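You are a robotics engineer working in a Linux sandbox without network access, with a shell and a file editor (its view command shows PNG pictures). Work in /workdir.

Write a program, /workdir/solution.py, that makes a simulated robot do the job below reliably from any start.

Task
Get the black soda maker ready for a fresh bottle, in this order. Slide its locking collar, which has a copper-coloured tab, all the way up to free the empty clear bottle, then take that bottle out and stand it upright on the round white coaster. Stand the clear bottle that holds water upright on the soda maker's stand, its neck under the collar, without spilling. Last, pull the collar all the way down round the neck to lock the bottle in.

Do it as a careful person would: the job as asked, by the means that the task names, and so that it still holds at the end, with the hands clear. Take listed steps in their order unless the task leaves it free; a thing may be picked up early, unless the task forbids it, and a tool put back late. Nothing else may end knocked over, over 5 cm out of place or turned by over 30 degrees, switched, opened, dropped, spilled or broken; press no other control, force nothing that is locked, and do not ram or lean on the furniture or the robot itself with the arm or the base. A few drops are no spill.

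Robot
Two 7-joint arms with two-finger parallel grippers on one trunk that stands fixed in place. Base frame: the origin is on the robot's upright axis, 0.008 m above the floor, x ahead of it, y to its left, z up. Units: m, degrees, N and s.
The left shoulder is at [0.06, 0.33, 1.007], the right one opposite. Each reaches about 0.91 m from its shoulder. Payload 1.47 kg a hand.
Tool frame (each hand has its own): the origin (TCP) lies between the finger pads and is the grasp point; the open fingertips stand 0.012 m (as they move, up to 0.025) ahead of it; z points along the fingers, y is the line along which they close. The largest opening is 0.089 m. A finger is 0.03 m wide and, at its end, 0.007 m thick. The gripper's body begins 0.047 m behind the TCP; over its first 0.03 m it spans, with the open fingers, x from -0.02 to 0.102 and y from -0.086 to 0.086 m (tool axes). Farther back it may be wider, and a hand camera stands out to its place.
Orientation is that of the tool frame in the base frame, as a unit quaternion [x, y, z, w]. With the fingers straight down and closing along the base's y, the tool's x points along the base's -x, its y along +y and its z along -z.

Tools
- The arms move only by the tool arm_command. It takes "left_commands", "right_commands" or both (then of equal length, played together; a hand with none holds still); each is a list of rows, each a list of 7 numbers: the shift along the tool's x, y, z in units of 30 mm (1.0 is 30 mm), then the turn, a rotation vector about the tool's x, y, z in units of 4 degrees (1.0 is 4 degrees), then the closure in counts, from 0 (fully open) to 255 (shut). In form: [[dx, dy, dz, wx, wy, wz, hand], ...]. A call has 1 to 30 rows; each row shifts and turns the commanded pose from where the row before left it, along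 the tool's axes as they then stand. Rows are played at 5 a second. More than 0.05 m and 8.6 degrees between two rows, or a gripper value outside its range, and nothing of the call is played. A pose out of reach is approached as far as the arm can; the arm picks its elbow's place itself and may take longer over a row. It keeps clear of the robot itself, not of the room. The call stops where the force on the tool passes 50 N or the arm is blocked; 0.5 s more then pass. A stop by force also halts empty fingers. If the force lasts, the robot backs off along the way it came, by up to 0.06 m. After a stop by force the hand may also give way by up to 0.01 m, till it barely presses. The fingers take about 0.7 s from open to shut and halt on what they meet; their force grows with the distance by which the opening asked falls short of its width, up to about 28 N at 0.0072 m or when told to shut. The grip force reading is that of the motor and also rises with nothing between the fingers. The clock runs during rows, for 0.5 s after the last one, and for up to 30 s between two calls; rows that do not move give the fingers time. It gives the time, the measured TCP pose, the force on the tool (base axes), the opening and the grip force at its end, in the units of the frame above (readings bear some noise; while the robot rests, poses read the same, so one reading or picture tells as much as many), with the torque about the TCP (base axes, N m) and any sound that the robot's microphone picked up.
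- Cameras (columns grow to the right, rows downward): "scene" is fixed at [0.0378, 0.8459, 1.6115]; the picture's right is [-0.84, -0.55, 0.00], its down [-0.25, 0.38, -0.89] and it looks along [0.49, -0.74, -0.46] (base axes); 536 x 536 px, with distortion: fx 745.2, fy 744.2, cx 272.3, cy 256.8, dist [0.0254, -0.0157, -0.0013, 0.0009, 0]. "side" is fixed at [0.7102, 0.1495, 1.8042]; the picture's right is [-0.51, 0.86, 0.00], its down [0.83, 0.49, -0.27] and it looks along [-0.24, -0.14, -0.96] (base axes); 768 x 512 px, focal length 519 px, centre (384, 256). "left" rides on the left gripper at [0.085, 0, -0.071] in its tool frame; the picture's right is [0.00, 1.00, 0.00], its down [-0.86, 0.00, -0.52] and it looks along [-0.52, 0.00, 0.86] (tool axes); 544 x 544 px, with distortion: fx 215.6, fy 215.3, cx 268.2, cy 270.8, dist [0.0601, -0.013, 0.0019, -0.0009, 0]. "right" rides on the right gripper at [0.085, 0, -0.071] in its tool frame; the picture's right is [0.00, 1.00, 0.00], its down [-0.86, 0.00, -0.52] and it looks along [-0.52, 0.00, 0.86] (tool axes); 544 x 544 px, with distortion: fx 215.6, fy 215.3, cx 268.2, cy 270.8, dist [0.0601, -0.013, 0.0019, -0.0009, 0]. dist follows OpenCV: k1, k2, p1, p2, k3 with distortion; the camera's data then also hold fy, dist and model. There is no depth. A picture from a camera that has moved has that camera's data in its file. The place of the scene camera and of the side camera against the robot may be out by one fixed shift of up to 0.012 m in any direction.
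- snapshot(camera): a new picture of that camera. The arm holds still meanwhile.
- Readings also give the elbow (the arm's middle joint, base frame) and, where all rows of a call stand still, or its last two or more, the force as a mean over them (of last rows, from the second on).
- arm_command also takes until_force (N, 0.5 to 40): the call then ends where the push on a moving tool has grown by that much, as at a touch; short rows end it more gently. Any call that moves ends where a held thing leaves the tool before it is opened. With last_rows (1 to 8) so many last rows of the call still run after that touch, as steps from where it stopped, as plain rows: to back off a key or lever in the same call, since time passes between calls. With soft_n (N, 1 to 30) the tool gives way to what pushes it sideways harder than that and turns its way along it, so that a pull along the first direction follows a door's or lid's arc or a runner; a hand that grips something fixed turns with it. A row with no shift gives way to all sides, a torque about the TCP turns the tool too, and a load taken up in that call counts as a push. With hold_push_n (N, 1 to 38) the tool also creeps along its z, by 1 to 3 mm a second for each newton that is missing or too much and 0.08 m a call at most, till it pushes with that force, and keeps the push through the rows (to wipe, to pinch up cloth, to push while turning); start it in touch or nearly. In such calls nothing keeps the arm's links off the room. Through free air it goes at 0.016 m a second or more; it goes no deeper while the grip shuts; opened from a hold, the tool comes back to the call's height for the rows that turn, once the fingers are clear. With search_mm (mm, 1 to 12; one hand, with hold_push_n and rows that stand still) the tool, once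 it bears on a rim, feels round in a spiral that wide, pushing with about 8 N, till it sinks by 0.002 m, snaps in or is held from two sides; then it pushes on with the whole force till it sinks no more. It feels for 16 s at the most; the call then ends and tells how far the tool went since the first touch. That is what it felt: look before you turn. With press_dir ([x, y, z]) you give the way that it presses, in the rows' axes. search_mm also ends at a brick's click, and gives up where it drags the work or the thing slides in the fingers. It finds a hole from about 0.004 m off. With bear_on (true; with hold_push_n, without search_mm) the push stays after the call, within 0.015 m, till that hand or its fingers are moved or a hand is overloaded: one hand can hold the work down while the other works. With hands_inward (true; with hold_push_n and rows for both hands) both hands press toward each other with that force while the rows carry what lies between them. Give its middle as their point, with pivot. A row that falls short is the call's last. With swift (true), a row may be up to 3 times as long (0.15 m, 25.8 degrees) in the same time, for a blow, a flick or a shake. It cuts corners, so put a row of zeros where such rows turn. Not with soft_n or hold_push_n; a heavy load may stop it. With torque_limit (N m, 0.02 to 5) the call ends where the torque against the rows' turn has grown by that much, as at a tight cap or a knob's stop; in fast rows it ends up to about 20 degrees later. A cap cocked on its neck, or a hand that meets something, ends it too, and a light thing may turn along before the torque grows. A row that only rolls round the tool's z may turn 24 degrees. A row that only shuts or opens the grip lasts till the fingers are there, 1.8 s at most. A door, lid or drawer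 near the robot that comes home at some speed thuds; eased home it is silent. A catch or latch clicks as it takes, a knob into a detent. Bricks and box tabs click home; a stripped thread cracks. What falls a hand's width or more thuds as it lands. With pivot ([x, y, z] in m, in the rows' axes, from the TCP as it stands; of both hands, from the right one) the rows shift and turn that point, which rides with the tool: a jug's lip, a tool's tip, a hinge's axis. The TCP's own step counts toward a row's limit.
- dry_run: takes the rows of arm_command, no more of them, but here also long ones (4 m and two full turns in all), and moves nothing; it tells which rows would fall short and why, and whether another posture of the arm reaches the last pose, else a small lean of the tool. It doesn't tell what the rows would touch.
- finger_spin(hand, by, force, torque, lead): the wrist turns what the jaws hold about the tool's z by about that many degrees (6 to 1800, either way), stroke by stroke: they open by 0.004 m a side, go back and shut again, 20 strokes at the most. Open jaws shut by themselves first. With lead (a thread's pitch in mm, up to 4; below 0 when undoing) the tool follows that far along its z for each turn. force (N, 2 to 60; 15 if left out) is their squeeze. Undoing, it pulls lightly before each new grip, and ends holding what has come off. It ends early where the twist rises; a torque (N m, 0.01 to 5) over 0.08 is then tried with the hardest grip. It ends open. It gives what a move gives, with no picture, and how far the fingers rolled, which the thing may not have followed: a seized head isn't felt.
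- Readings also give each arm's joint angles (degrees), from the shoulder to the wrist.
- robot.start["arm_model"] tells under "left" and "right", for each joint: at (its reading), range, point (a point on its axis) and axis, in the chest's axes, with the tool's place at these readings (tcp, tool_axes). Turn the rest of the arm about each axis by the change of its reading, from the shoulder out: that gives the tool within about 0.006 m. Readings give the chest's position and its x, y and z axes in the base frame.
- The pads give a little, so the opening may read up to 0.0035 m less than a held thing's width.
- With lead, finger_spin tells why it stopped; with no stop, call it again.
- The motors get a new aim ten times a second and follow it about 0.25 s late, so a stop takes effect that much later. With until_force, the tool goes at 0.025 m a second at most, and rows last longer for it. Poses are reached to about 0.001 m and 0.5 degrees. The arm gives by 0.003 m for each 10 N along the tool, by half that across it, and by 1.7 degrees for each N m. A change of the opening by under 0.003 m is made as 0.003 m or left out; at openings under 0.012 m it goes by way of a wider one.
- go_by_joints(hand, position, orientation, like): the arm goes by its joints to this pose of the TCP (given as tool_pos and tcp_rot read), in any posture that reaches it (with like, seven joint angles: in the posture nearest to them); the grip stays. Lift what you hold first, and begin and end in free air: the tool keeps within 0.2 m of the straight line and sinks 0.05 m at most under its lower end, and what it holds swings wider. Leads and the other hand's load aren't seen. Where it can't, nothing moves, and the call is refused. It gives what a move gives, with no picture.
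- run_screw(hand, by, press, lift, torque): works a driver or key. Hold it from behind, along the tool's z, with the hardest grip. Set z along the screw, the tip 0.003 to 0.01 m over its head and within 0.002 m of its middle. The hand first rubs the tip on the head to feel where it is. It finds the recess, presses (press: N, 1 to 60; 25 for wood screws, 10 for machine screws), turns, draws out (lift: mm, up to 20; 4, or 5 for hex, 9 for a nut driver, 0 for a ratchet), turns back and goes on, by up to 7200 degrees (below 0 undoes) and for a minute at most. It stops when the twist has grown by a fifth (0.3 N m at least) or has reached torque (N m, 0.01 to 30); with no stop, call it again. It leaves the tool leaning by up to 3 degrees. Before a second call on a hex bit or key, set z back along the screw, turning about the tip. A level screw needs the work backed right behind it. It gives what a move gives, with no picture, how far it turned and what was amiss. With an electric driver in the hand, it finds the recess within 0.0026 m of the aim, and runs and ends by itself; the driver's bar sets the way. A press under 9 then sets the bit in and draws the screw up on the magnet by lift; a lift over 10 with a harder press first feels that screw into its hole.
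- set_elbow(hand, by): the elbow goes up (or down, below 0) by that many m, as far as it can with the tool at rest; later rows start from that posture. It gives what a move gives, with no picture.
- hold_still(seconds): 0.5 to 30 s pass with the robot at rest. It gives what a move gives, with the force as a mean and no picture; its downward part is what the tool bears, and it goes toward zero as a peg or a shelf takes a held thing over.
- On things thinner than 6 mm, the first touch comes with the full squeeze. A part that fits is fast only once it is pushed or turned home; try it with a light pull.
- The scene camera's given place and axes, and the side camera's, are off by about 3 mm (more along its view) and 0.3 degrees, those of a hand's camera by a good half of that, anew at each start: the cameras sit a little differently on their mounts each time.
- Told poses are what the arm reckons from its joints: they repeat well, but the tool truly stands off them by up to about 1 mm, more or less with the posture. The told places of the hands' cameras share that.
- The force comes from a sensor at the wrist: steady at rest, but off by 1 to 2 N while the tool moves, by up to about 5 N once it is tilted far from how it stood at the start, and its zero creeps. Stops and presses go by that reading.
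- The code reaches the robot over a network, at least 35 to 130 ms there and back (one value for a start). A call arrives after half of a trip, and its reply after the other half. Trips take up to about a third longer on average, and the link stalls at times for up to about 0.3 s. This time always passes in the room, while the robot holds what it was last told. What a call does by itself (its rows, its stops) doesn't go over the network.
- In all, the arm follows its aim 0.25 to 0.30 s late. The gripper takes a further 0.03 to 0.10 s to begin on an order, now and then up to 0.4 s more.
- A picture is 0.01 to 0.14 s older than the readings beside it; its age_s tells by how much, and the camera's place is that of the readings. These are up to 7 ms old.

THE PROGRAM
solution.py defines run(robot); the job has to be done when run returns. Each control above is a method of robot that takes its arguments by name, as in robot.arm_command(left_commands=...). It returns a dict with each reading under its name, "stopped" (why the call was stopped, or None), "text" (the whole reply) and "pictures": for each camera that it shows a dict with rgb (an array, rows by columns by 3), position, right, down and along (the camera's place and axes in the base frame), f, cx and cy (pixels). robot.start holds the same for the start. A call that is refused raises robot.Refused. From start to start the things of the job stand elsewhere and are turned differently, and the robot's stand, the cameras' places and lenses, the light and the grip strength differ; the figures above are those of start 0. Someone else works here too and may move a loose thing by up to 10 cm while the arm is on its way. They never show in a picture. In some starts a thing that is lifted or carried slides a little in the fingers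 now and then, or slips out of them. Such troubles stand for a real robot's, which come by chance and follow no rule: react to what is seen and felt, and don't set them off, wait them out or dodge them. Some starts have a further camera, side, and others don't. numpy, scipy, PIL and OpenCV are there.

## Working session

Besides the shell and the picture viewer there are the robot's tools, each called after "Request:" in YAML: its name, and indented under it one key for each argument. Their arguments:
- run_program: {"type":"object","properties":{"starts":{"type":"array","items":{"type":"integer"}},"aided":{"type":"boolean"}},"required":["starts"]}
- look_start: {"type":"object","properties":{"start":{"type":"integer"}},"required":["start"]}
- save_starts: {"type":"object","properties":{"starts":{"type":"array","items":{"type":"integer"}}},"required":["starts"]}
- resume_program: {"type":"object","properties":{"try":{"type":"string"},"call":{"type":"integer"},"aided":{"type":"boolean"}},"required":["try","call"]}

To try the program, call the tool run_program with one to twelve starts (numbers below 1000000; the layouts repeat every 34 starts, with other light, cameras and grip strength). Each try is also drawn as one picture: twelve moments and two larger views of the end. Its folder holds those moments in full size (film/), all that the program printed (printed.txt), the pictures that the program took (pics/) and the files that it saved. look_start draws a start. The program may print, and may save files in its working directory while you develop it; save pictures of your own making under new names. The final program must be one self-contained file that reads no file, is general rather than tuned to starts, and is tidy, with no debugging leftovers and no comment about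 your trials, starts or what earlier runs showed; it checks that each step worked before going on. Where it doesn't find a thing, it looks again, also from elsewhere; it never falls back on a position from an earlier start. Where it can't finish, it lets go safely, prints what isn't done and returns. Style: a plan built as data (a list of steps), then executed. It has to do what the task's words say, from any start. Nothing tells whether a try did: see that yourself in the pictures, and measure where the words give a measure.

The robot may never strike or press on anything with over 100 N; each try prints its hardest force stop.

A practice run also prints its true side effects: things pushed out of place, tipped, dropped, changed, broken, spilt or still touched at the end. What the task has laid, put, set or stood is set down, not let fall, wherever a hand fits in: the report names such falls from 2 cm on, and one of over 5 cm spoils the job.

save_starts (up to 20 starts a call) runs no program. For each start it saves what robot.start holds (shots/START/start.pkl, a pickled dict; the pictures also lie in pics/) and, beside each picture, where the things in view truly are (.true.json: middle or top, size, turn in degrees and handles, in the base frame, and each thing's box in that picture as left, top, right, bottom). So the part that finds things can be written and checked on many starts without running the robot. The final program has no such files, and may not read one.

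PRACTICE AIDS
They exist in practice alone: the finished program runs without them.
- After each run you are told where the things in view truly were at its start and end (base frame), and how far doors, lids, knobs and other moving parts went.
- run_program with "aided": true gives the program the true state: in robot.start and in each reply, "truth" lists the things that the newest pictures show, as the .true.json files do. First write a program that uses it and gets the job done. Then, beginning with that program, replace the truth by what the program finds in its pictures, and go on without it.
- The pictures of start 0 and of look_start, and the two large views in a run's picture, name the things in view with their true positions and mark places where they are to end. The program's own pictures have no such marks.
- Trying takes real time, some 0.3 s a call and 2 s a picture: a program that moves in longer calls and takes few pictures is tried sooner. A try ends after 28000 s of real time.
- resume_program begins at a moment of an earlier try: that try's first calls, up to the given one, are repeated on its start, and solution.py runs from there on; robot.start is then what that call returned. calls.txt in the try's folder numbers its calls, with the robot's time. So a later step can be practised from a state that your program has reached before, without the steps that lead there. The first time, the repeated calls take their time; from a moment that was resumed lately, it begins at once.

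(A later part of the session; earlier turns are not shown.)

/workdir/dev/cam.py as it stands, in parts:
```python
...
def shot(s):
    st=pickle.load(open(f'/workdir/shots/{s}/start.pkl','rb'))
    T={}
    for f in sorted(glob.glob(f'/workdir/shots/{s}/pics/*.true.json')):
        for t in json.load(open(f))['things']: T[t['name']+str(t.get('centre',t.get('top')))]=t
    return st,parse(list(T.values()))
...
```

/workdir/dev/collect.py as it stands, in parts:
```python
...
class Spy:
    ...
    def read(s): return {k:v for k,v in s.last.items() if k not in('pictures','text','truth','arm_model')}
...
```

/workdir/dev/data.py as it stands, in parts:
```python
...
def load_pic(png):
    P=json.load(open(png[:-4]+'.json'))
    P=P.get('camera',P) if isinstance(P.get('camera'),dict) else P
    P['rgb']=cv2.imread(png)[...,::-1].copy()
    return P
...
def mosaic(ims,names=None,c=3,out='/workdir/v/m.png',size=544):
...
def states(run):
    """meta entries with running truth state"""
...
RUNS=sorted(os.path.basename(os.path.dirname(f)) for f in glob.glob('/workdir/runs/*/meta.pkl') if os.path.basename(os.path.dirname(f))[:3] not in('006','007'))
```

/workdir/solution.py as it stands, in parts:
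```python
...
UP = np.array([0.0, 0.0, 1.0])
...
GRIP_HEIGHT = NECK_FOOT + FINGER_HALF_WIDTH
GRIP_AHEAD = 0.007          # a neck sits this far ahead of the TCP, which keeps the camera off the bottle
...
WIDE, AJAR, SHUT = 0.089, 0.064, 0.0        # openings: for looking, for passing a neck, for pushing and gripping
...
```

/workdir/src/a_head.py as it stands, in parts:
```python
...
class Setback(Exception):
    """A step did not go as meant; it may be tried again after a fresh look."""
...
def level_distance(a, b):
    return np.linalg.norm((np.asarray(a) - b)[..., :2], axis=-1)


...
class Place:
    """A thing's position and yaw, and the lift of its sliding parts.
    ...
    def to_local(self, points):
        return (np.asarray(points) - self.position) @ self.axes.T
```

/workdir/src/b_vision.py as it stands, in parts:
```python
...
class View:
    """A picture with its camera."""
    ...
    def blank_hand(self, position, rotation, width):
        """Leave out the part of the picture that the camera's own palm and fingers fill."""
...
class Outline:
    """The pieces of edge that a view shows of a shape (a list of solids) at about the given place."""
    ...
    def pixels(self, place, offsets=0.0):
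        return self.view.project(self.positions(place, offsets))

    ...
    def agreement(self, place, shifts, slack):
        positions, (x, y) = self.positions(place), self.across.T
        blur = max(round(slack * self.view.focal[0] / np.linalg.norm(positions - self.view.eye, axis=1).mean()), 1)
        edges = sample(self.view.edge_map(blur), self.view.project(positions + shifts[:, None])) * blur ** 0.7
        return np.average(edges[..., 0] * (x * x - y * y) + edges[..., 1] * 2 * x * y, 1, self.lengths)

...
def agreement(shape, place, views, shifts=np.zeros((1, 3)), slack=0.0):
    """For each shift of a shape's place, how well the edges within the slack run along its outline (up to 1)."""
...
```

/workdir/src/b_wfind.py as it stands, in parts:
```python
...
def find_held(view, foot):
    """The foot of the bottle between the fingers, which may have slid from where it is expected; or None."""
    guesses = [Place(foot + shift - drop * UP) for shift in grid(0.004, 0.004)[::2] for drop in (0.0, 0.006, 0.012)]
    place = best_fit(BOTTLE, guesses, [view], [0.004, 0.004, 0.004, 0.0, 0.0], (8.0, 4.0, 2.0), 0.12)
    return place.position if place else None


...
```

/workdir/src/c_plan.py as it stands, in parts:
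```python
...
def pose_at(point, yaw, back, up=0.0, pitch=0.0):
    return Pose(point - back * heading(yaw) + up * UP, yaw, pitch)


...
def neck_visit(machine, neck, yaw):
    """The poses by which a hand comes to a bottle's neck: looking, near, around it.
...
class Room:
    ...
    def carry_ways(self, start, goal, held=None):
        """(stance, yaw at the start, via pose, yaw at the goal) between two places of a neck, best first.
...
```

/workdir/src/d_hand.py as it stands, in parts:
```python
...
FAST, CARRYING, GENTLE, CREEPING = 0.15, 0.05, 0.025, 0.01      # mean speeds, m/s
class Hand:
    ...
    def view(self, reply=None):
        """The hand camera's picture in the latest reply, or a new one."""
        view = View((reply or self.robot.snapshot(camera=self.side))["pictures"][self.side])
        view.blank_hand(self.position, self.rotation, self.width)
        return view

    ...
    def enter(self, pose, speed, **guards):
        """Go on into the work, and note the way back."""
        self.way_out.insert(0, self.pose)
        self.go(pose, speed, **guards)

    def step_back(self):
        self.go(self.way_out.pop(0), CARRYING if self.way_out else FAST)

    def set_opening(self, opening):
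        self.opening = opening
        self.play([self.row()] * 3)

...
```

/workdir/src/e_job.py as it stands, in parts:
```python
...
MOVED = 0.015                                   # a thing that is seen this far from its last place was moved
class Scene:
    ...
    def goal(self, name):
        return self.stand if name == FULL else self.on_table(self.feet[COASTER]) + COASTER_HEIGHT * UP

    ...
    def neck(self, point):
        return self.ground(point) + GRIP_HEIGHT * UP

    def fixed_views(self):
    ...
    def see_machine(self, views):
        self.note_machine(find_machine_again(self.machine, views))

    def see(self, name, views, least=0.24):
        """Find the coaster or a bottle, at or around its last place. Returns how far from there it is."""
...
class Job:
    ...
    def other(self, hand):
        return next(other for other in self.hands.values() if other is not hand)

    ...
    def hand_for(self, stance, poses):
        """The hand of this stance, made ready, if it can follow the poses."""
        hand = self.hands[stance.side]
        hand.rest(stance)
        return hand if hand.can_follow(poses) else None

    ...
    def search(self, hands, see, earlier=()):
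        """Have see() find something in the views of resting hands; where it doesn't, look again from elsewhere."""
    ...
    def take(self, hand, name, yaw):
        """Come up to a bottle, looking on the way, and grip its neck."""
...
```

```bash
cd /workdir && cat src/e_job.py; ls /tmp/src_old; ls dev runs
```

```text
# ---------------------------------------------------------------- keeping track of the things

LOOKOUTS = [(-20.0, -12.0), (20.0, 12.0)]       # turns (yaw, pitch) from the rest pose, for looking again
MOVED = 0.015                                   # a thing that is seen this far from its last place was moved


class Scene:
    """Where the things are, as last seen."""

    def __init__(self, robot):
        self.robot = robot
        self.shifts = {name: None for name in ("scene", "side") if name in robot.start["pictures"]}
        self.machine = None
        self.feet = {}
        self.clutter = None
        self.collar = 0             # 1 or -1 once the collar has been felt and seen at its upper or lower stop
        self.in_place = set()       # the bottles that a close look has shown at their goals

    @property
    def stand(self):
        return self.machine.position

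    def on_table(self, point):
        return at_height(point, self.stand[2] - STAND_HEIGHT)

    def goal(self, name):
        return self.stand if name == FULL else self.on_table(self.feet[COASTER]) + COASTER_HEIGHT * UP

    def ground(self, point):
        """The foot of a bottle that stands at or under this point."""
        for top in (self.goal(FULL), self.goal(EMPTY)):
            if level_distance(point, top) < COASTER_RADIUS:
                return at_height(point, top[2])
        return self.on_table(point)

    def neck(self, point):
        return self.ground(point) + GRIP_HEIGHT * UP

    def fixed_views(self):
        views = []
        for name in self.shifts:
            views.append(View(self.robot.snapshot(camera=name)["pictures"][name]))
            if self.machine:
                if self.shifts[name] is None:
                    self.shifts[name] = camera_shift(self.machine, views[-1])
                views[-1].eye += self.shifts[name]
        return views

    def note_machine(self, place):
        """The stand's height stays as it was first seen or last felt."""
        if place is None:
            raise Setback("the soda maker was not found")
        self.machine = Place(at_height(place.position, (self.machine or place).position[2]), place.yaw, place.lift)

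    def see_machine(self, views):
        self.note_machine(find_machine_again(self.machine, views))

    def see(self, name, views, least=0.24):
        """Find the coaster or a bottle, at or around its last place. Returns how far from there it is."""
        last = self.feet.get(name, self.stand)
        areas = [(self.on_table(last), 0.16 if name in self.feet else 0.5)]
        others = [foot for other, foot in self.feet.items() if COASTER not in (name, other) and other != name]
        if name != COASTER:
            areas += [(top, 0.04) for top in (self.goal(FULL), self.goal(EMPTY)) if level_distance(top, last) < 0.16]

        def allowed(feet):
            ahead = self.machine.to_local(feet)[:, 0]
            return (-0.33 < ahead) & (ahead < 0.13) & (nearest(feet, np.reshape(others, (-1, 3))) > 1.8 * BODY_RADIUS)

        foot = find_standing(SHAPES[name], views, areas, allowed, least)
        if foot is None:
            raise Setback(f"the {name} was not found")
        self.feet[name] = foot
        return level_distance(foot, last)

    def see_all(self, hand_views):
        """Find everything, and forget what no longer holds."""
        again = self.machine and find_machine_again(self.machine, hand_views)
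        self.note_machine(again or find_machine(machine_guesses(hand_views + self.fixed_views()), hand_views))
        views = hand_views + self.fixed_views()
        self.feet.setdefault(EMPTY, self.stand)
        for name in (COASTER, FULL, EMPTY):
            self.see(name, views)
        clutter = find_clutter(views, self.machine)
        self.clutter = clutter[nearest(clutter, list(self.feet.values())) > COASTER_RADIUS + 0.015]
        self.in_place = {name for name in self.in_place if level_distance(self.feet[name], self.goal(name)) < MOVED}
        if abs(self.machine.lift - COLLAR_TRAVEL * (self.collar > 0)) > 0.006:
            self.collar = 0

    def gap_to_work(self, points):
        """How far points are from the ground that a hand needs to free the empty bottle and take it to the coaster."""
        ends = self.machine.to_base([-0.25, 0.0, 0.0]), self.feet[COASTER]
        return nearest(points, np.vstack([np.linspace(self.stand, end, 20) for end in ends]))

    def free_spots(self):
        """Bare places of the table beside the machine, roomiest first."""
        spots = self.machine.to_base([*product(np.arange(-0.12, -0.03, 0.02), np.arange(-0.26, 0.27, 0.02), [0.0])])
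        room = np.minimum(nearest(spots, self.clutter), self.gap_to_work(spots) - 0.09)
        return [self.on_table(spots[index]) for index in np.argsort(-room) if room[index] > BODY_RADIUS + 0.02]


# ---------------------------------------------------------------- the steps

CARRY_CLEARANCE = 0.0055        # of a carried bottle over the stand; the raised collar leaves the fingers little more
STEADYING_FORCES = (22.0, 16.0)
# Pushes at the tab, upward and downward, till its stop is felt: (aim past the stop, force). The arm gives a lot.
PUSHES = {1: [(-0.005, 38.0), (0.016, 8.0), (0.026, 20.0), (0.034, 30.0)],
          -1: [(-0.012, 20.0), (0.028, 24.0), (0.036, 34.0)]}
TOLERANCES = {EMPTY: 0.008, FULL: 0.0045}       # of a bottle's place on the coaster, and under the collar


class Job:
    """The robot at work."""

    def __init__(self, robot):
        readings = dict(robot.start)
        self.hands = {side: Hand(robot, readings, side) for side in SHOULDERS}
        self.scene = Scene(robot)
        self.start_views = [hand.view(robot.start) for hand in self.hands.values()]

    def other(self, hand):
        return next(other for other in self.hands.values() if other is not hand)

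    def room(self, bottles):
        return Room(self.scene.machine, bottles, self.scene.clutter, [hand.stance for hand in self.hands.values()])

    def hand_for(self, stance, poses):
        """The hand of this stance, made ready, if it can follow the poses."""
        hand = self.hands[stance.side]
        hand.rest(stance)
        return hand if hand.can_follow(poses) else None

    def withdraw(self):
        """Both hands out of the work, the higher one first."""
        for hand in sorted(self.hands.values(), key=lambda hand: -hand.position[2]):
            hand.rest()

    def search(self, hands, see, earlier=()):
        """Have see() find something in the views of resting hands; where it doesn't, look again from elsewhere."""
        views = [*earlier, *(hand.view() for hand in hands)]
        for turn, tilt in LOOKOUTS:
            try:
                return see(views)
            except Setback:
                views = views[-len(hands):]
            for hand in hands:
                pose = rest_pose(hand.stance)
                hand.move(Pose(pose.position + 0.05 * UP, pose.yaw + turn, pose.pitch + tilt), FAST)
                views.append(hand.view())
                hand.rest()
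        return see(views)

    def survey(self):
        self.withdraw()
        earlier, self.start_views = self.start_views, []
        self.search(self.hands.values(), self.scene.see_all, earlier)

    # The collar

    def steady_machine(self, hand, room):
        """Bear down on the machine's head: a stiff collar would lift the whole machine."""
        machine = self.scene.machine
        options = [(stance, top_visit(machine, yaw, pitch)) for pitch in (25.0, 12.0)
                   for stance, yaw in room.visit_ways(top_visit(machine, room.yaws, pitch)[:2]) if stance.side == hand.side]
        away, over, inside = next((poses for stance, poses in options if self.hand_for(stance, poses)), [None] * 3)
        if not away:
            raise Setback("no hand can reach the soda maker's top to steady it")
        hand.opening = SHUT
        hand.go(away, FAST)
        hand.enter(over, CARRYING)
        hand.way_out.insert(0, over)
        if not hand.move(inside, CREEPING, until_force=3):
            raise Setback("the soda maker's top was not felt")
        before = hand.load()
        for force in STEADYING_FORCES:
            down = hand.rotation.inv().apply(-UP).tolist()
            hand.play([hand.row()] * 10, hold_push_n=force, bear_on=True, press_dir=down)
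            if before - hand.load() > force / 2:
                return

    def push_to_stop(self, hand, end, direction):
        """Push the tab till the collar is felt at its stop. Returns how far past the expected height that was."""
        for past, force in PUSHES[direction]:
            stopped = hand.move(raised(end, past * direction), CREEPING, until_force=force)
            beyond = (hand.position[2] - end.position[2]) * direction
            if stopped and past > 0 and beyond > (-0.005 if direction > 0 else -0.002):
                break
        return beyond

    def slide_collar(self, direction):
        scene = self.scene
        room = self.room([scene.feet[name] for name in (EMPTY, FULL) if level_distance(scene.feet[name], scene.stand) > 0.05])
        for stance, yaw in room.visit_ways(tab_visit(scene.machine, direction, room.yaws)):
            if hand := self.hand_for(stance, tab_visit(scene.machine, direction, yaw)):
                break
        else:
            raise Setback("no hand can reach the collar's tab")
        hand.go(tab_visit(scene.machine, direction, yaw)[0], FAST)
        views = [hand.view()]
        scene.see_machine(views)
        hand.enter(tab_visit(scene.machine, direction, yaw)[1], FAST)
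        views.append(hand.view())
        scene.see_machine(views)
        if direction < 0:
            self.check_in_place(FULL, views, 0.002)
        hand.set_opening(SHUT)
        if direction > 0:
            self.steady_machine(self.other(hand), room)
        look, _, start, end, back = tab_visit(scene.machine, direction, yaw)
        hand.enter(start, GENTLE, until_force=4)
        beyond = self.push_to_stop(hand, end, direction)
        hand.way_out = [raised(end, (beyond - 0.006) * direction), raised(back, beyond * direction), look]
        hand.step_back()
        hand.step_back()
        self.other(hand).rest()
        hand.set_opening(WIDE)
        views = [hand.view()]
        hand.step_back()
        scene.see_machine(views + [hand.view()])
        if beyond < -0.006 or abs(scene.machine.lift - COLLAR_TRAVEL * (direction > 0)) > 0.002:
            raise Setback("the collar did not go all the way")
        scene.collar = direction
        if direction > 0 and beyond < 0.006:
            scene.machine = scene.machine.changed([0.0, 0.0, beyond, 0.0, 0.0])

    # The bottles

    def check_in_place(self, name, views, allowance=0.0):
        scene = self.scene
        scene.in_place.discard(name)
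        if name == FULL:
            scene.see_machine(views)
        else:
            scene.see(COASTER, views)
        scene.see(name, views)
        if level_distance(scene.feet[name], scene.goal(name)) > TOLERANCES[name] + allowance:
            raise Setback(f"the {name} stands off its place")
        scene.in_place.add(name)

    def take(self, hand, name, yaw):
        """Come up to a bottle, looking on the way, and grip its neck."""
        scene, views = self.scene, []
        for stage, go in enumerate((hand.go, hand.enter)):
            go(neck_visit(scene.machine, scene.neck(scene.feet[name]), yaw)[stage], FAST)
            views.append(hand.view())
            if scene.see(name, views[-1:]) > MOVED:
                raise Setback(f"the {name} is no longer where it was")
        scene.see(name, views)
        hand.set_opening(AJAR)
        hand.enter(pose_at(scene.neck(scene.feet[name]), yaw, GRIP_AHEAD), GENTLE, until_force=4)
        foot = find_held(hand.view(), scene.feet[name])
        if foot is None or level_distance(foot, scene.feet[name]) > 0.010:
            raise Setback(f"the {name} is not between the fingers")
        return Grip(hand, name)

    def carry(self, name, goal, find_goal=None):
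        """Move a bottle to the goal. Returns the hand's views of it there."""
        scene = self.scene
        room = self.room([scene.feet[FULL if name == EMPTY else EMPTY]])
        start, end = scene.neck(scene.feet[name]), scene.neck(goal)
        for stance, first, via, last in room.carry_ways(start, end):
            way = neck_visit(scene.machine, start, first) + [via] + neck_visit(scene.machine, end, last)[::-1]
            if hand := self.hand_for(stance, way):
                break
        else:
            raise Setback(f"no hand can carry the {name} to its place")
a_head.py
b2_find.py
b_vision.py
c_plan.py
d_hand.py
dev:
base.py
bmodel.py
cam.py
collect.py
data.py
e1.py
e2.py
e3.py
kin.py
log.sh
model.py
mos.py
plantest.py
spy.py
t_local.py
t_survey.py
two.sh
vis.py

runs:
003_start0
004_start0
005_start1
005_start19
005_start24
005_start7
006_start19
007_start19
008_start10
008_start14
008_start16
008_start17
008_start18
008_start19
008_start2
008_start23
008_start28
008_start3
008_start6
008_start9
```

```bash
cd /workdir && cat dev/collect.py dev/spy.py dev/log.sh dev/data.py
```

```text
import pickle
np.set_printoptions(precision=4,suppress=True,linewidth=200)
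class Spy:
    def __init__(s,robot):
        s.r=robot;s.start=robot.start;s.Refused=robot.Refused;s.meta=[];s.last=robot.start;s.tag='start';s.truth={}
        for c in robot.start['pictures']: s.meta.append(dict(cam=c,tag='start',truth=robot.start.get('truth'),read=s.read()))
    def read(s): return {k:v for k,v in s.last.items() if k not in('pictures','text','truth','arm_model')}
    def __getattr__(s,name):
        def f(**kw):
            r=getattr(s.r,name)(**kw)
            if name=='snapshot':
                s.meta.append(dict(cam=kw['camera'],tag=s.tag,truth=r.get('truth'),read=s.read()));pickle.dump(s.meta,open('meta.pkl','wb'))
                T=r.get('truth')
                if T:print('   pic',len(s.meta)-1,kw['camera'],s.tag,[(t['centre'][:2],t['foot_top_z'][0],t['tilt']) for t in T if t['name']=='soda bottle'],[t['centre'][:2] for t in T if 'coaster' in t['name']],[t['now'] for t in T if 'collar' in t['name']])
            elif name=='dry_run': print('   dry',r['text'])
            else:
                s.last=r;k=kw.get('hand') or ('left' if 'left_commands' in kw else 'right' if 'right_commands' in kw else s.k);s.k=k
                e=(Rotation.from_quat(r[k+'_tcp_rot']).as_euler('ZYZ',degrees=True)-[0,90,0]).round(1)
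                snd=[l for l in r['text'].split('\n') if not l.startswith(('left','right','clock','chest','stopped'))]
                print('  ',name[:4],k[0],r['clock'],r[k+'_tool_pos'],e,'F',r[k+'_force'],'M',r[k+'_moment'],'w',r[k+'_grip_width'],r[k+'_finger_force'],'q',np.round(r[k+'_joint angles']).astype(int),(r['stopped'] or '')[:130],snd or '')
            return r
        return f
def run(robot):
    robot=Spy(robot);rd=dict(robot.start);H={s:Hand(robot,rd,s) for s in SHOULDERS};G=GRIP_HEIGHT*UP
    T=robot.start['truth'];st=[t for t in T if t['name']=='soda maker stand'][0];M=Machine(st['top'],st['yaw']+90)
    K={'empty':M.stand}
    def upd(T):
        bs=[np.array([*t['centre'][:2],t['foot_top_z'][0]]) for t in T if t['name']=='soda bottle']
        if len(bs)==2: K['empty'],K['full']=bs
        elif bs and 'full' in K: K[min(('empty','full'),key=lambda n:level_distance(K[n],bs[0]))]=bs[0]
        for t in T:
            if 'coaster' in t['name']:K['coaster']=np.array(t['centre'])+0.003*UP
        if len(bs)==2 and sw[0] is None: sw[0]=level_distance(bs[0],M.stand)>0.02
        if len(bs)==2 and sw[0]: K['full'],K['empty']=bs
    sw=[None];upd(T)
    def look(tag,*cams):
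        robot.tag=tag
        for c in cams:
            if c in robot.start['pictures']: upd(robot.snapshot(camera=c)['truth'])
    def room(*names): return Room(M,[K[n] for n in names],[h.stance for h in H.values()])
    def use(stance):
        for h in H.values():
            if h.side!=stance.side:h.rest()
        h=H[stance.side]
        if h.stance!=stance:h.rest(stance)
        return h
    def slide(z0,z1,other):
        a,b=M.to_base([-.053,0,z0]),M.to_base([-.053,0,z1]);sg=np.sign(z1-z0)
        stance,yaw=room(other).tab_ways(a,b)[0];print('TAB',stance,yaw-M.yaw)
        h=use(stance);P=tab_visit(M,a,b,yaw);h.can_follow(P)
        h.go(P[:1],FAST);look('tab look',h.side)
        h.go([pose_at(a,yaw,0.075)],FAST);look('tab near',h.side);h.set_opening(SHUT)
        h.go(P[2:3],GENTLE,until_force=4)
        def push(f,sp=CREEPING):
            p=pose_at(b+sg*(0.006+0.0008*f)*UP,yaw,PUSH_AHEAD);rows=h.rows([p],sp);h.aim=p.position,orientation(p)
            h.play(rows,until_force=f);print('END',f,h.position[2]-M.stand[2],h.load());return sg*(b[2]-h.position[2])<0.004
        g=None
        if not push(6):
            print('STIFF')
            if sg>0:
                st,y=room(other).top_ways([s for s in H if s!=h.side][0])[0];g=H[st.side];print('TOP',st,y-M.yaw);g.rest(st);g.opening=SHUT
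                Q=top_visit(M,y);g.can_follow(Q);g.go(Q[:2],FAST);g.move(Q[2:],CREEPING,until_force=3)
                g.play([[0]*6+[255]]*10,hold_push_n=30,bear_on=True,press_dir=g.rotation.inv().apply(-UP).tolist())
            for f in (12,20,28,36):
                if push(f):break
        e=b.copy();e[2]=h.position[2]-sg*0.006
        h.go([pose_at(e,yaw,PUSH_AHEAD),pose_at(e,yaw,0.065)],CARRYING)
        if g:g.go(Q[1::-1],FAST);g.rest()
        h.set_opening(WIDE);look('tab after',h.side)
        h.go(P[:1],FAST);look('tab done',h.side)
    def carry(name,goal,other):
        stance,y0,via,y1=room(other).carry_ways(K[name]+G,goal()+G)[0];print('CARRY',name,stance,y0-M.yaw,y1-M.yaw)
        h=use(stance);o=[s for s in H if s!=h.side][0];b=K[name]
        h.can_follow(neck_visit(M,b+G,y0)+[via]+neck_visit(M,goal()+G,y1)[::-1])
        def check():
            if level_distance(b,K[name])>0.01:
                h.go([look_pose(b+G,y0)],FAST);raise Setback('MOVED '+robot.tag)
        P=neck_visit(M,b+G,y0)
        h.go(P[:1],FAST);look(name+' look',h.side,o);check()
        h.opening=AJAR;h.go(P[1:2],FAST);look(name+' near',h.side);check()
        h.go(P[2:],GENTLE,until_force=4);look(name+' around',h.side)
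        if level_distance(b,K[name])>0.01:h.go(P[1:2],FAST)
        check()
        f0=h.load();h.set_opening(SHUT)
        z=M.stand[2]+GRIP_HEIGHT+0.007
        at=lambda p,y,z=z:pose_at(np.array([p[0],p[1],z]),y,GRIP_AHEAD)
        try:
            h.go([at(b,y0)],GENTLE);print('WEIGHT',h.load()-f0);look(name+' lifted',h.side,o)
            h.go([at(via.position,via.yaw)],CARRYING);h.load();look(name+' via',h.side,o,'scene','side')
            for k in range(3):
                g=goal()
                h.go([at(g,y1)],CARRYING);look(name+' over',h.side,o,'scene','side')
                if level_distance(g,goal())<0.005:break
                print('GOAL MOVED')
            h.move([at(g,y1,g[2]+GRIP_HEIGHT-0.008)],CREEPING,until_force=3 if name=='empty' else 7);print('DOWN',h.position[2]-g[2]);h.load()
        except Setback as e:
            print('SLIP?',e);h.load();look(name+' lost',h.side,o,'scene','side')
            y1=h.rotation.as_euler('ZYZ',degrees=True)[0];g=h.position+GRIP_AHEAD*heading(y1)-G
        h.set_opening(AJAR);look(name+' open',h.side)
        P=neck_visit(M,g+G,y1)
        h.go(P[1:2],CARRYING);look(name+' after',h.side);h.opening=WIDE
        h.go(P[:1],FAST);look(name+' done',h.side,o,'scene','side')
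        if level_distance(K[name],goal())>0.008:raise Setback('NOT THERE')
    for h in H.values():h.rest()
    look('rest','left','right','scene','side')
    steps=[(slide,.218,.2615,'full'),(carry,'empty',lambda:K['coaster'],'full'),(carry,'full',lambda:M.stand,'empty'),(slide,.31,.267,'empty')]
    if M.to_local(K['full'])[1]<0.11:steps.insert(0,(carry,'full',lambda:M.to_base([-.08,.2,-.02]),'empty'))
    for f,*a in steps:
        for k in range(3):
            try:f(*a);break
            except Setback as e:print('SETBACK',e)
        else:break
    for h in H.values():h.rest()
    look('end','left','right','scene','side')
    print('\n'*1+' '*2500)
import pickle
np.set_printoptions(precision=4,suppress=True,linewidth=200)
class Spy:
    def __init__(s,robot):
        s.r=robot;s.start=robot.start;s.Refused=robot.Refused;s.meta=[];s.last=robot.start;s.tag='start';s.truth={}
        for c in robot.start['pictures']: s.meta.append(dict(cam=c,tag='start',truth=robot.start.get('truth'),read=s.read()))
    def read(s): return {k:v for k,v in s.last.items() if k not in('pictures','text','truth','arm_model')}
    def __getattr__(s,name):
        def f(**kw):
            r=getattr(s.r,name)(**kw)
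            if name=='snapshot':
                s.meta.append(dict(cam=kw['camera'],tag=s.tag,truth=r.get('truth'),read=s.read()));pickle.dump(s.meta,open('meta.pkl','wb'))
                T=r.get('truth')
                if T:print('   pic',len(s.meta)-1,kw['camera'],s.tag,[(t['centre'][:2],t['foot_top_z'][0],t['tilt']) for t in T if t['name']=='soda bottle'],[t['centre'][:2] for t in T if 'coaster' in t['name']],[t['now'] for t in T if 'collar' in t['name']])
            elif name=='dry_run': print('   dry',r['text'])
            else:
                s.last=r;k=kw.get('hand') or ('left' if 'left_commands' in kw else 'right' if 'right_commands' in kw else s.k);s.k=k
                e=(Rotation.from_quat(r[k+'_tcp_rot']).as_euler('ZYZ',degrees=True)-[0,90,0]).round(1)
                snd=[l for l in r['text'].split('\n') if not l.startswith(('left','right','clock','chest','stopped'))]
                print('  ',name[:4],k[0],r['clock'],r[k+'_tool_pos'],e,'F',r[k+'_force'],'M',r[k+'_moment'],'w',r[k+'_grip_width'],r[k+'_finger_force'],'q',np.round(r[k+'_joint angles']).astype(int),(r['stopped'] or '')[:130],snd or '')
            return r
        return f
#!/bin/bash
# usage: log.sh run from to
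grep -v '^ *$' /workdir/runs/$1/printed.txt | sed "s/ q \[[^]]*\]//; s/stopped in row/STOP/; s/(\(left\|right\) hand): the force on the tool changed.*//; s/\['stops so far: [0-9]*'\]//" | cut -c1-${4:-170} | sed -n "$2,$3p"
import pickle,glob,json,os,numpy as np,cv2
def load_pic(png):
    P=json.load(open(png[:-4]+'.json'))
    P=P.get('camera',P) if isinstance(P.get('camera'),dict) else P
    P['rgb']=cv2.imread(png)[...,::-1].copy()
    return P
def run_meta(run):
    meta=pickle.load(open(f'/workdir/runs/{run}/meta.pkl','rb'))
    fs=sorted(glob.glob(f'/workdir/runs/{run}/pics/*.png'))
    later=[f for f in fs if not os.path.basename(f).startswith('000_')]
    k=0
    for m in meta:
        if m['tag']=='start' and k==0: m['png']=f'/workdir/runs/{run}/pics/000_{m["cam"]}.png'
        else: m['png']=later[k];k+=1
        assert m['png'].endswith(m['cam']+'.png')
    return meta
def mosaic(ims,names=None,c=3,out='/workdir/v/m.png',size=544):
    r=(len(ims)+c-1)//c;M=np.zeros((size*r,size*c,3),np.uint8)
    for k,im in enumerate(ims):
        s=size/max(im.shape[:2])
        if s!=1: im=cv2.resize(im,None,fx=s,fy=s,interpolation=cv2.INTER_AREA if s<1 else cv2.INTER_CUBIC)[:size,:size]
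        im=np.ascontiguousarray(im)
        if names: cv2.putText(im,str(names[k]),(4,16),0,0.55,(255,255,0),2)
        M[k//c*size:k//c*size+im.shape[0],k%c*size:k%c*size+im.shape[1]]=im
    cv2.imwrite(out,M[...,::-1])
def upright(P,im=None):
    im=P['rgb'] if im is None else im
    return im[::-1,::-1].copy() if P['down'][2]>0 else im
if __name__=='__main__':
    import sys
    meta=run_meta(sys.argv[1])
    if len(sys.argv)==2:
        print([(i,m['cam'],m['tag']) for i,m in enumerate(meta)])
    else:
        idx=[int(a) for a in sys.argv[2:]]
        mosaic([upright(load_pic(meta[i]['png'])) for i in idx],['%d %s %s'%(i,meta[i]['cam'],meta[i]['tag']) for i in idx],c=min(3,len(idx)))

def states(run):
    """meta entries with running truth state"""
    meta=run_meta(run);K={}
    for m in meta:
        T=m['truth'] or []
        for t in T:
            if 'stand' in t['name']:K['S']=np.array(t['top']);K['yaw']=t['yaw']+90
            if 'collar' in t['name']:K['lift']=0.036-t['now']
            if 'coaster' in t['name']:K['co']=np.array([*t['centre'][:2],t['foot_top_z'][1]])
        bs=[np.array([*t['centre'][:2],t['foot_top_z'][0]]) for t in T if t['name']=='soda bottle']
        if 'empty' not in K:
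            bs.sort(key=lambda b:np.linalg.norm(b-K['S']));K['empty'],K['full']=bs[0],bs[-1]
        elif len(bs)==2:
            d=lambda a,b:np.linalg.norm(a-K['empty'])**.5+np.linalg.norm(b-K['full'])**.5
            K['empty'],K['full']=bs if d(*bs)<d(*bs[::-1]) else bs[::-1]
        elif bs:
            n=m['tag'].split()[0]
            if n not in('empty','full') or np.linalg.norm(K['empty' if n=='full' else 'full']-bs[0])<0.005:n=min(('empty','full'),key=lambda n:np.linalg.norm(K[n]-bs[0]))
            K[n]=bs[0]
        m['K']=dict(K);m['run']=run
    return meta
RUNS=sorted(os.path.basename(os.path.dirname(f)) for f in glob.glob('/workdir/runs/*/meta.pkl') if os.path.basename(os.path.dirname(f))[:3] not in('006','007'))
```

```bash
cd /workdir && cat dev/vis.py dev/t_survey.py dev/t_local.py dev/two.sh dev/plantest.py; ls runs/008_start3; sed -n 1,12p runs/008_start3/calls.txt | cut -c1-200
```

```text
import sys,time;sys.path.insert(0,'/workdir/dev')
for f in ('a_head','b_vision','b2_find','c_plan'):
    import os
    if os.path.exists(f'/workdir/src/{f}.py'): exec(compile(open(f'/workdir/src/{f}.py').read(),f'/workdir/src/{f}.py','exec'))
from data import *
np.set_printoptions(precision=1,suppress=True,linewidth=200)
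def view_of(m):
    P=load_pic(m['png']);v=View(P);v.P=P;v.m=m
    if m['cam'] in('left','right') and hasattr(v,'blank_hand'):
        r=m['read'];c=m['cam'];v.blank_hand(np.array(r[c+'_tool_pos']),Rotation.from_quat(r[c+'_tcp_rot']),r[c+'_grip_width'])
    return v
def true_place(m): K=m['K'];return np.array([*K['S'],K['yaw'],K['lift']])
def overlay(v,items,size=544,gam=0.6,crop=True):
    O=[(Outline(sh,pl,v),pl,col) for sh,pl,col in items]
    px=np.vstack([o.pixels(pl) for o,pl,_ in O])
    if crop and len(px)>3: c=(px.min(0)+px.max(0))/2;r=np.ptp(px,axis=0).max()*0.55
    else: c=np.array(v.rgb.shape[1::-1])/2;r=c.max()
    s=size/(2*r);A=np.array([[s,0,size/2-s*c[0]],[0,s,size/2-s*c[1]]])
    im=cv2.warpAffine(v.rgb*(0.5+0.5*v.clear[...,None])+(1-v.clear[...,None])*np.float32([0,0,60]),A,(size,size),flags=cv2.INTER_CUBIC)
    im=(255*(np.clip(im,0,255)/255)**gam).astype(np.uint8)
    for o,pl,col in O:
        for p in o.pixels(pl)@A[:,:2].T+A[:,2]: cv2.circle(im,(int(round(p[0]*16)),int(round(p[1]*16))),14,col,-1,cv2.LINE_AA,4)
    return im[::-1,::-1].copy() if v.axes[1][2]>0 else im
def shot_views(s):
    from cam import shot
    st,T=shot(s);V={}
    for c,P in st['pictures'].items():
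        v=V[c]=View(P);v.P=P;v.m=dict(cam=c,tag='start',run=f'shot{s}',K=dict(S=T['S'],yaw=T['yaw'],lift=0,co=T['co'],full=T['b'],empty=T['S']))
        if c in('left','right'):v.blank_hand(np.array(st[c+'_tool_pos']),Rotation.from_quat(st[c+'_tcp_rot']),st[c+'_grip_width'])
    return list(V.values())
SHOTS=sorted(int(os.path.basename(d)) for d in glob.glob('/workdir/shots/*'))
def surveys(shots=True):
    for run in RUNS: yield [view_of(m) for m in states(run) if m['tag'] in('start','rest')]
    if shots:
        for s in SHOTS: yield shot_views(s)
hand=lambda V:[v for v in V if v.m['cam'] in('left','right')]
MM=np.array([1e3,1e3,1e3,1,1e3])
import sys;sys.path.insert(0,'/workdir/dev')
from vis import *
def rep(t):
    P,S=LAST;d=np.array([level_distance(p[:3],t) for p in P]);S=np.array(S);b=S.argmax()
    return '%s %.2f/%.2f%s'%(((P[b][:3]-t)*1e3).round().astype(int),max(S[d<.012],default=0),max(S[d>.02],default=0),' WRONG' if d[b]>.012 else '')
if __name__=='__main__':
  for k,V in enumerate(surveys()):
    if k%2!=int(sys.argv[1]):continue
    K=V[0].m['K'];H=hand(V);F=[v for v in V if v not in H][-2:]
    M=Machine(find_machine(H,F,0) if len(H)>2 else true_place(V[0].m));out=[];U=list(H)
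    for v in F:
        p=best_fit(SODA_MAKER,[M.place],[v],[.008,.008,.008,0,0],(8,4,2,1.2));out.append('%.2f'%LAST[1][0])
        if p is not None:v.eye+=M.stand-p[:3];U.append(v)
    t=time.time();c=M.to_base([-.1,0,-.02]);ok=lambda f:(M.to_local(f)[:,0]<.13)&(M.to_local(f)[:,0]>-.33)&(level_distance(f,M.stand)>.07)
    find_standing(SHAPES['coaster'],U,c,.45,ok);out.append(rep(K['co']-[0,0,.006]))
    find_standing(SHAPES['water bottle'],U,c,.45,ok);out.append(rep(K['full']))
    print(V[0].m['run'],*out,'%.0fs'%(time.time()-t))
import sys;sys.path.insert(0,'/workdir/dev')
from vis import *
CASES=[('full',['full look'],1),('full',['full look'],2),('full',['full look','full near'],1),('full',['full around'],1),('full',['full lifted'],1),('full',['full via'],1),('full',['full over'],1),('full',['full after'],1),('full',['full done'],1),('full',['full after','full done'],1),
('empty',['empty look'],1),('empty',['empty near'],1),('empty',['empty look','empty near'],1),('empty',['empty around'],1),('empty',['empty via'],1),('empty',['empty over'],1),('empty',['empty done'],1),('empty',['empty done'],4),('empty',['end'],4),('co',['empty via'],-4),('co',['empty over'],-4),('co',['empty done'],1),('co',['end'],4)]
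ST={r:states(r) for r in RUNS if r not in('005_start19',)}
rng=np.random.default_rng(0)
for k,(n,tags,cnt) in enumerate(CASES):
    if k%2!=int(sys.argv[1]):continue
    E=[];G=[];B=[];W=[]
    for r,S in ST.items():
        ms=[]
        for t in tags:
            i=[i for i,m in enumerate(S) if m['tag']==t]
            if i:ms+=[m for m in S[i[0]+(cnt<0):i[0]+abs(cnt)] if m['tag']==t]
        if not ms:continue
        V=[view_of(m) for m in ms];t=ms[0]['K'][n]-[0,0,.006*(n=='co')]
        for v in V:
            if v not in hand(V):v.eye+=(true_place(v.m)-fit(SODA_MAKER,true_place(v.m),[v],[.008,.008,.008,0,0],(8,4,2,1.2)))[:3]
        close=tags[0].split()[-1] in('around','lifted','via','over') and n!='co'
        find_standing(SHAPES[dict(full='water bottle',empty='empty bottle',co='coaster')[n]],V,t+rng.normal(0,1,3)*[.003,.003,.001],0.025 if close else 0.06 if tags[0].split()[-1] in('near','after') else 0.13)
        P,A=LAST;d=np.array([level_distance(p[:3],t) for p in P]);A=np.array(A);b=A.argmax()
        G.append(max(A[d<.012],default=0));B.append(max(A[d>.015],default=0))
        if d[b]>.012:W.append(r)
        else:E.append(P[b][:3]-t)
    E=np.array(E)*1e3;G=np.array(G);B=np.array(B)
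    print(n,tags,cnt,'err',E.mean(0),E.std(0),'good %.2f..%.2f bad<%.2f ratio<%.2f'%(G.min(),G.max(),B.max(),(B/(G+1e-3)).max()),W)
#!/bin/bash
export OMP_NUM_THREADS=1 OPENBLAS_NUM_THREADS=1; python3 $1 0 $2 > /tmp/o0 & python3 $1 1 $2 > /tmp/o1; wait; paste -d '\n' /tmp/o0 /tmp/o1 | tr -s ' \n'
import sys,time
exec(open('/workdir/src/a_head.py').read());exec(open('/workdir/src/c_plan.py').read())
from cam import shot
from kin import Kin
np.set_printoptions(precision=0,suppress=True,linewidth=200)
K={s:Kin(s) for s in SHOULDERS}
def sim(stance,poses):
    k=K[stance.side];p=rest_pose(stance);q,e=k.ik(p.position,orientation(p).as_matrix(),rest_joints(stance))
    Q=[];em=0
    for a,b in zip([p]+poses,poses):
        for x in between(a,b,8):
            q,e=k.ik(x.position,orientation(x).as_matrix(),q);Q.append(q);em=max(e,em)
    Q=np.array(Q)
    return '%s%+d %d %d %d %d%s'%(stance.side[0],stance.bend,Q[:,3].max(),abs(Q[:,4]).max(),Q[:,5].min(),abs(Q[:,6]).max(),' ERR' if em>1e-3 else '')
for st in STANCES:
    p=rest_pose(st);print(st,K[st.side].ik(p.position,orientation(p).as_matrix(),rest_joints(st))[0])
for s,turn in [(s,0) for s in (0,2,3,6,7,9,10,14,16,17,18,23,24,29)]+[(s,-44) for s in (0,10,16,24)]:
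    _,T=shot(s);M=Machine(T['S'],T['yaw']);b=T['b'];co=T['co']
    if turn:
        M2=Machine([0.69,-0.1,M.stand[2]],turn);b=M2.to_base(M.to_local(b));co=M2.to_base(M.to_local(co));M=M2
    rest=STANCES[:2];G=GRIP_HEIGHT*UP;out=[];t=time.time()
    for obst,a,g,h in(([b],M.stand,co,(.218,.262)),([co],b,M.stand,(.31,.266))):
        lo,hi=[M.to_base([-.053,0,z]) for z in h]
        R=Room(M,obst,rest)
        w=R.tab_ways(lo,hi)
        out.append('tab %d %s'%(w[0][1]-M.yaw,sim(w[0][0],tab_visit(M,lo,hi,w[0][1]))) if w else 'NONE')
        w=R.carry_ways(a+G,g+G)
        if not w: out.append('NONE');continue
        stc,y0,via,y1=w[0]
        out.append('%d>%d %s'%(y0-M.yaw,y1-M.yaw,sim(stc,neck_visit(a+G,y0)+[via]+neck_visit(g+G,y1)[::-1])))
    print(s,turn,' | '.join(out))
calls.txt
film
film.png
meta.pkl
pics
printed.txt
solution.py
1 2.2 s arm_command
2 3.2 s go_by_joints
3 5.4 s arm_command
4 6.2 s go_by_joints
5 6.3 s snapshot
6 6.4 s snapshot
7 6.5 s snapshot
8 6.6 s snapshot
9 6.7 s dry_run
10 9.1 s arm_command
11 9.2 s snapshot
12 11.6 s arm_command
```

```bash
cd /workdir && python3 - <<'EOF'
s=open('src/e_job.py').read()
i=s.index("    def take(self, hand, name, yaw):")
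s=s[:i]+'''    def look_closely(self, hand, neck, yaw):
        """Come near a neck's place, and yield the views so far at each stop on the way."""
        views = []
        for go, pose in zip((hand.go, hand.enter), neck_visit(self.scene.machine, neck, yaw)):
            go(pose, FAST)
            views.append(hand.view())
            yield views

    def reach_around(self, hand, name, yaw):
        """Come up to a bottle, looking on the way, till its neck is between the fingers."""
        scene = self.scene
        for views in self.look_closely(hand, scene.neck(scene.feet[name]), yaw):
            if scene.see(name, views[-1:]) > MOVED:
                raise Setback(f"the {name} is no longer where it was")
        scene.see(name, views)
        hand.set_opening(AJAR)
        hand.enter(pose_at(scene.neck(scene.feet[name]), yaw, GRIP_AHEAD), GENTLE, until_force=4)
        foot = find_held(hand.view(), scene.feet[name])
        if foot is None or level_distance(foot, scene.feet[name]) > 0.010:
            raise Setback(f"the {name} is not between the fingers")

    def follow_coaster(self, grip, room):
        """Make sure that the coaster is still under the bottle, or go after it."""
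        scene, hand = self.scene, grip.hand
        while self.search([self.other(hand)], lambda views: scene.see(COASTER, views + scene.fixed_views())) > MOVED:
            end = scene.neck(scene.goal(EMPTY))
            for _, _, via, last in room.carry_ways(scene.neck(scene.feet[EMPTY]), end, (hand.stance, hand.pose.yaw)):
                grip.bring(via.position, via.yaw)
                grip.bring(end, last)
                break
            else:
                raise Setback("the coaster was moved out of this hand's reach")

    def carry(self, name, goal):
        """Move a bottle to the goal. Returns the hand's views of it there."""
        scene = self.scene
        room = self.room([scene.feet[FULL if name == EMPTY else EMPTY]])
        start, end = scene.neck(scene.feet[name]), scene.neck(goal)
        for stance, first, via, last in room.carry_ways(start, end):
            way = neck_visit(scene.machine, start, first) + [via] + neck_visit(scene.machine, end, last)[::-1]
            if hand := self.hand_for(stance, way):
                break
        else:
            raise Setback(f"no hand can carry the {name} to its place")
        under_collar = level_distance(goal, scene.stand) < MOVED
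        if under_collar:
            for views in self.look_closely(hand, end, last):
                scene.see_machine(views)
            hand.step_back()
            end = scene.neck(scene.stand)
        elif name == EMPTY:
            hand.go(coaster_look_pose(end, last), FAST)
            if scene.see(COASTER, [hand.view()]) > MOVED:
                raise Setback("the coaster is no longer where it was")
            end = scene.neck(scene.goal(EMPTY))
        self.reach_around(hand, name, first)
        with Grip(hand, scene, name) as grip:
            grip.lift()
            grip.bring(via.position, via.yaw, firmly=under_collar)
            grip.bring(end, last, firmly=under_collar)
            if name == EMPTY:
                self.follow_coaster(grip, room)
            grip.set_down()
        return hand.leave()
'''
open('/tmp/e_try.py','w').write(s)
EOF
cat > dev/vis.py <<'EOF'
import sys,time,os;sys.path.insert(0,'/workdir/dev')
for f in sorted(os.listdir('/workdir/src')):
    exec(compile(open(f'/workdir/src/{f}').read(),f'/workdir/src/{f}','exec'))
from data import *
np.set_printoptions(precision=1,suppress=True,linewidth=200)
def view_of(m):
    P=load_pic(m['png']);v=View(P);v.P=P;v.m=m
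    if m['cam'] in('left','right'):
        r=m['read'];c=m['cam'];v.blank_hand(np.array(r[c+'_tool_pos']),Rotation.from_quat(r[c+'_tcp_rot']),r[c+'_grip_width'])
    return v
def true_place(m): K=m['K'];return Place(K['S'],K['yaw'],K['lift'])
def overlay(v,items,size=544,gam=0.6,crop=True):
    O=[(Outline(sh,pl,v),pl,col) for sh,pl,col in items]
    O=[o for o in O if o[0].share>0]
    px=np.vstack([o.pixels(pl) for o,pl,_ in O]) if O else []
    if crop and len(px)>3: c=(px.min(0)+px.max(0))/2;r=np.ptp(px,axis=0).max()*0.55
    else: c=np.array(v.rgb.shape[1::-1])/2;r=c.max()
    s=size/(2*r);A=np.array([[s,0,size/2-s*c[0]],[0,s,size/2-s*c[1]]])
    im=cv2.warpAffine(v.rgb*(0.5+0.5*v.clear[...,None])+(1-v.clear[...,None])*np.float32([0,0,60]),A,(size,size),flags=cv2.INTER_CUBIC)
    im=(255*(np.clip(im,0,255)/255)**gam).astype(np.uint8)
    for o,pl,col in O:
        for p in o.pixels(pl)@A[:,:2].T+A[:,2]: cv2.circle(im,(int(round(p[0]*16)),int(round(p[1]*16))),14,col,-1,cv2.LINE_AA,4)
    return im[::-1,::-1].copy() if v.axes[1][2]>0 else im
def shot_views(s):
    from cam import shot
    st,T=shot(s);V={}
    for c,P in st['pictures'].items():
        v=V[c]=View(P);v.P=P;v.m=dict(cam=c,tag='start',run=f'shot{s}',K=dict(S=T['S'],yaw=T['yaw'],lift=0,co=T['co'],full=T['b'],empty=T['S']))
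        if c in('left','right'):v.blank_hand(np.array(st[c+'_tool_pos']),Rotation.from_quat(st[c+'_tcp_rot']),st[c+'_grip_width'])
    return list(V.values())
SHOTS=sorted(int(os.path.basename(d)) for d in glob.glob('/workdir/shots/*'))
def surveys(shots=True):
    for run in RUNS: yield [view_of(m) for m in states(run) if m['tag'] in('start','rest')]
    if shots:
        for s in SHOTS: yield shot_views(s)
hand=lambda V:[v for v in V if v.m['cam'] in('left','right')]
EOF
sed -i "s/not in('006','007'))/in('005','008'))/" dev/data.py
cat > dev/t_held.py <<'EOF'
import sys;sys.path.insert(0,'/workdir/dev')
from vis import *
for k,r in enumerate(RUNS):
    if k%2!=int(sys.argv[1]):continue
    for n in('empty','full'):
        out=[]
        for m in states(r):
            if m['tag'] in [n+' '+t for t in('around','lifted','via','over')] and m['cam'] in('left','right'):
                c=m['cam'];rd=m['read']
                if rd[c+'_grip_width']>0.08:continue
                z=Rotation.from_quat(rd[c+'_tcp_rot']).apply(UP);yaw=np.degrees(np.arctan2(z[1],z[0]))
                P=Place(pose_at(np.array(rd[c+'_tool_pos']),yaw,-GRIP_AHEAD,-GRIP_HEIGHT).position,yaw)
                v=view_of(m);f=find_held(v,P.position)
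                out.append('None' if f is None else '%s %.2f'%(P.to_local(f)*1e3,agreement(BOTTLE,Place(f),[v])[0]))
        if out:print(r,n,*out)
EOF
dev/two.sh dev/t_held.py
```

```text
005_start1 empty [-1.3 0.2 -3.2] 0.37 [-0.9 -0.3 -2.8] 0.45 [-0.5 -0.5 -2.3] 0.50 [-1.5 -0.5 -3.6] 0.46
005_start19 full [ 1.2 -0.2 1.1] 0.42 [1.4 0.4 0.9] 0.48 [2.9 0.5 2.3] 0.41 [ 1.6 -0. 0.8] 0.45
005_start1 full [-1.9 1.3 0.8] 0.46 [-1. 0.9 1.9] 0.49 [-1.1 0.4 1.9] 0.50 [-0.8 0.3 1.8] 0.48
005_start7 empty [ 0.7 -3.7 0.1] 0.44 [ 0.6 -3.3 0. ] 0.52 [ 0.7 -3.1 -0. ] 0.50 [ 1. -3.2 0.3] 0.47
005_start24 empty [-2.8 1.6 -2.9] 0.38 [-2. 1.5 -2.5] 0.42 [-0.6 0.4 -2.9] 0.44 [-0.7 0.2 -2.5] 0.42
005_start7 full [ 2. -3.4 1.4] 0.44 [ 2.7 -2.9 2.5] 0.48 [ 1.4 -3. 0.9] 0.40 [ 1.7 -3.4 1.9] 0.55
005_start24 full [-4.5 1.7 3.2] 0.37 [-3.9 1.4 3.4] 0.41 [-3. -0.1 0.9] 0.36 [-1.8 -0.1 -0.7] 0.38
008_start17 empty [-3.3 0.5 -2.1] 0.44 [-2.5 0.5 -2. ] 0.52 [-2.6 0.8 -2. ] 0.50 [-2.7 1.1 -2.4] 0.48
008_start10 empty [-2.6 -0.3 0. ] 0.36 [-2.4 -0.6 0. ] 0.46 [-2.3 2.3 -0.2] 0.44 [-4.4 1.1 -1.5] 0.48
008_start17 full [-3.2 1.2 -1.5] 0.47 [-2.2 0.6 -0.9] 0.50 [-1.7 1.2 -1.4] 0.48 [-2.2 0.8 -1.9] 0.60
008_start10 full [ 3.1 -0.4 2.5] 0.41 [ 3.4 -0.7 2.5] 0.39 [ 2.4 -1.3 2.4] 0.47 [ 5.2 -3.1 1.2] 0.41
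008_start19 empty [-5.2 5.5 -7.4] 0.33 [-3. 4.5 -0.4] 0.43 [-4.5 2.9 -0.5] 0.44 [-4.1 2.8 -0.2] 0.46
008_start18 empty [-4.1 -1.3 -1.7] 0.42 [-4. -0.9 -0.9] 0.46 [-2.9 -0.8 0.3] 0.43 [-3.5 -1.1 -0.5] 0.46
008_start19 full [ 0.6 -0.3 1.6] 0.41 [0.9 0.7 1.3] 0.48 [1.2 0.1 1.7] 0.40 [0.4 0.4 0. ] 0.47 [-1.2 0.4 -1.4] 0.42 [-0.5 0.4 -1. ] 0.47 [2.6 1.3 3.7] 0.40 [0.4 1.5 0.3] 0.45
008_start18 full [-3.2 -0. -0. ] 0.45 [-2.7 -1.1 -0. ] 0.46 [-0.4 -0.4 3.6] 0.44 [-3.1 -1.2 0.4] 0.53
008_start3 empty [-2.8 -1.5 -1.4] 0.39 [-2.3 -1.1 -1.4] 0.46 [-3.3 -1.1 -2. ] 0.44 [-3. -1.2 -2.2] 0.44
008_start28 empty [-0.9 0.4 0.2] 0.43 [-1.3 0.7 0.1] 0.51 [-1.4 0.6 -0.3] 0.45 [-0.6 0.7 -0. ] 0.49
008_start3 full [-0.1 0.4 1. ] 0.48 [-0. 0.3 1.5] 0.48 [0.3 0.7 1.4] 0.41 [0.3 0.2 1.8] 0.50
008_start28 full [-1.2 -0.2 -2.8] 0.44 [-0.5 -0.4 -2.3] 0.43 [ 0.1 0.5 -2.9] 0.36 [-0.5 -0.6 -1.7] 0.48
```

```bash
cd /workdir && cat > dev/e4.py <<'EOF'
import sys;sys.path.insert(0,'/workdir/dev')
from vis import *
ims=[];names=[]
for r,tags in (('005_start24',['full around','full lifted','full over']),('008_start10',['empty lifted','empty over','full over'])):
    for m in states(r):
        if m['tag'] in tags and m['cam'] in('left','right'):
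            c=m['cam'];rd=m['read']
            if rd[c+'_grip_width']>0.08:continue
            z=Rotation.from_quat(rd[c+'_tcp_rot']).apply(UP);yaw=np.degrees(np.arctan2(z[1],z[0]))
            P=Place(pose_at(np.array(rd[c+'_tool_pos']),yaw,-GRIP_AHEAD,-GRIP_HEIGHT).position,yaw)
            v=view_of(m);f=find_held(v,P.position)
            ims.append(overlay(v,[(BOTTLE,Place(f),(255,0,0))],crop=False,gam=0.8));names.append(r+m['tag'])
mosaic(ims,names)
EOF
python3 dev/e4.py
```

```text
(no output)
```

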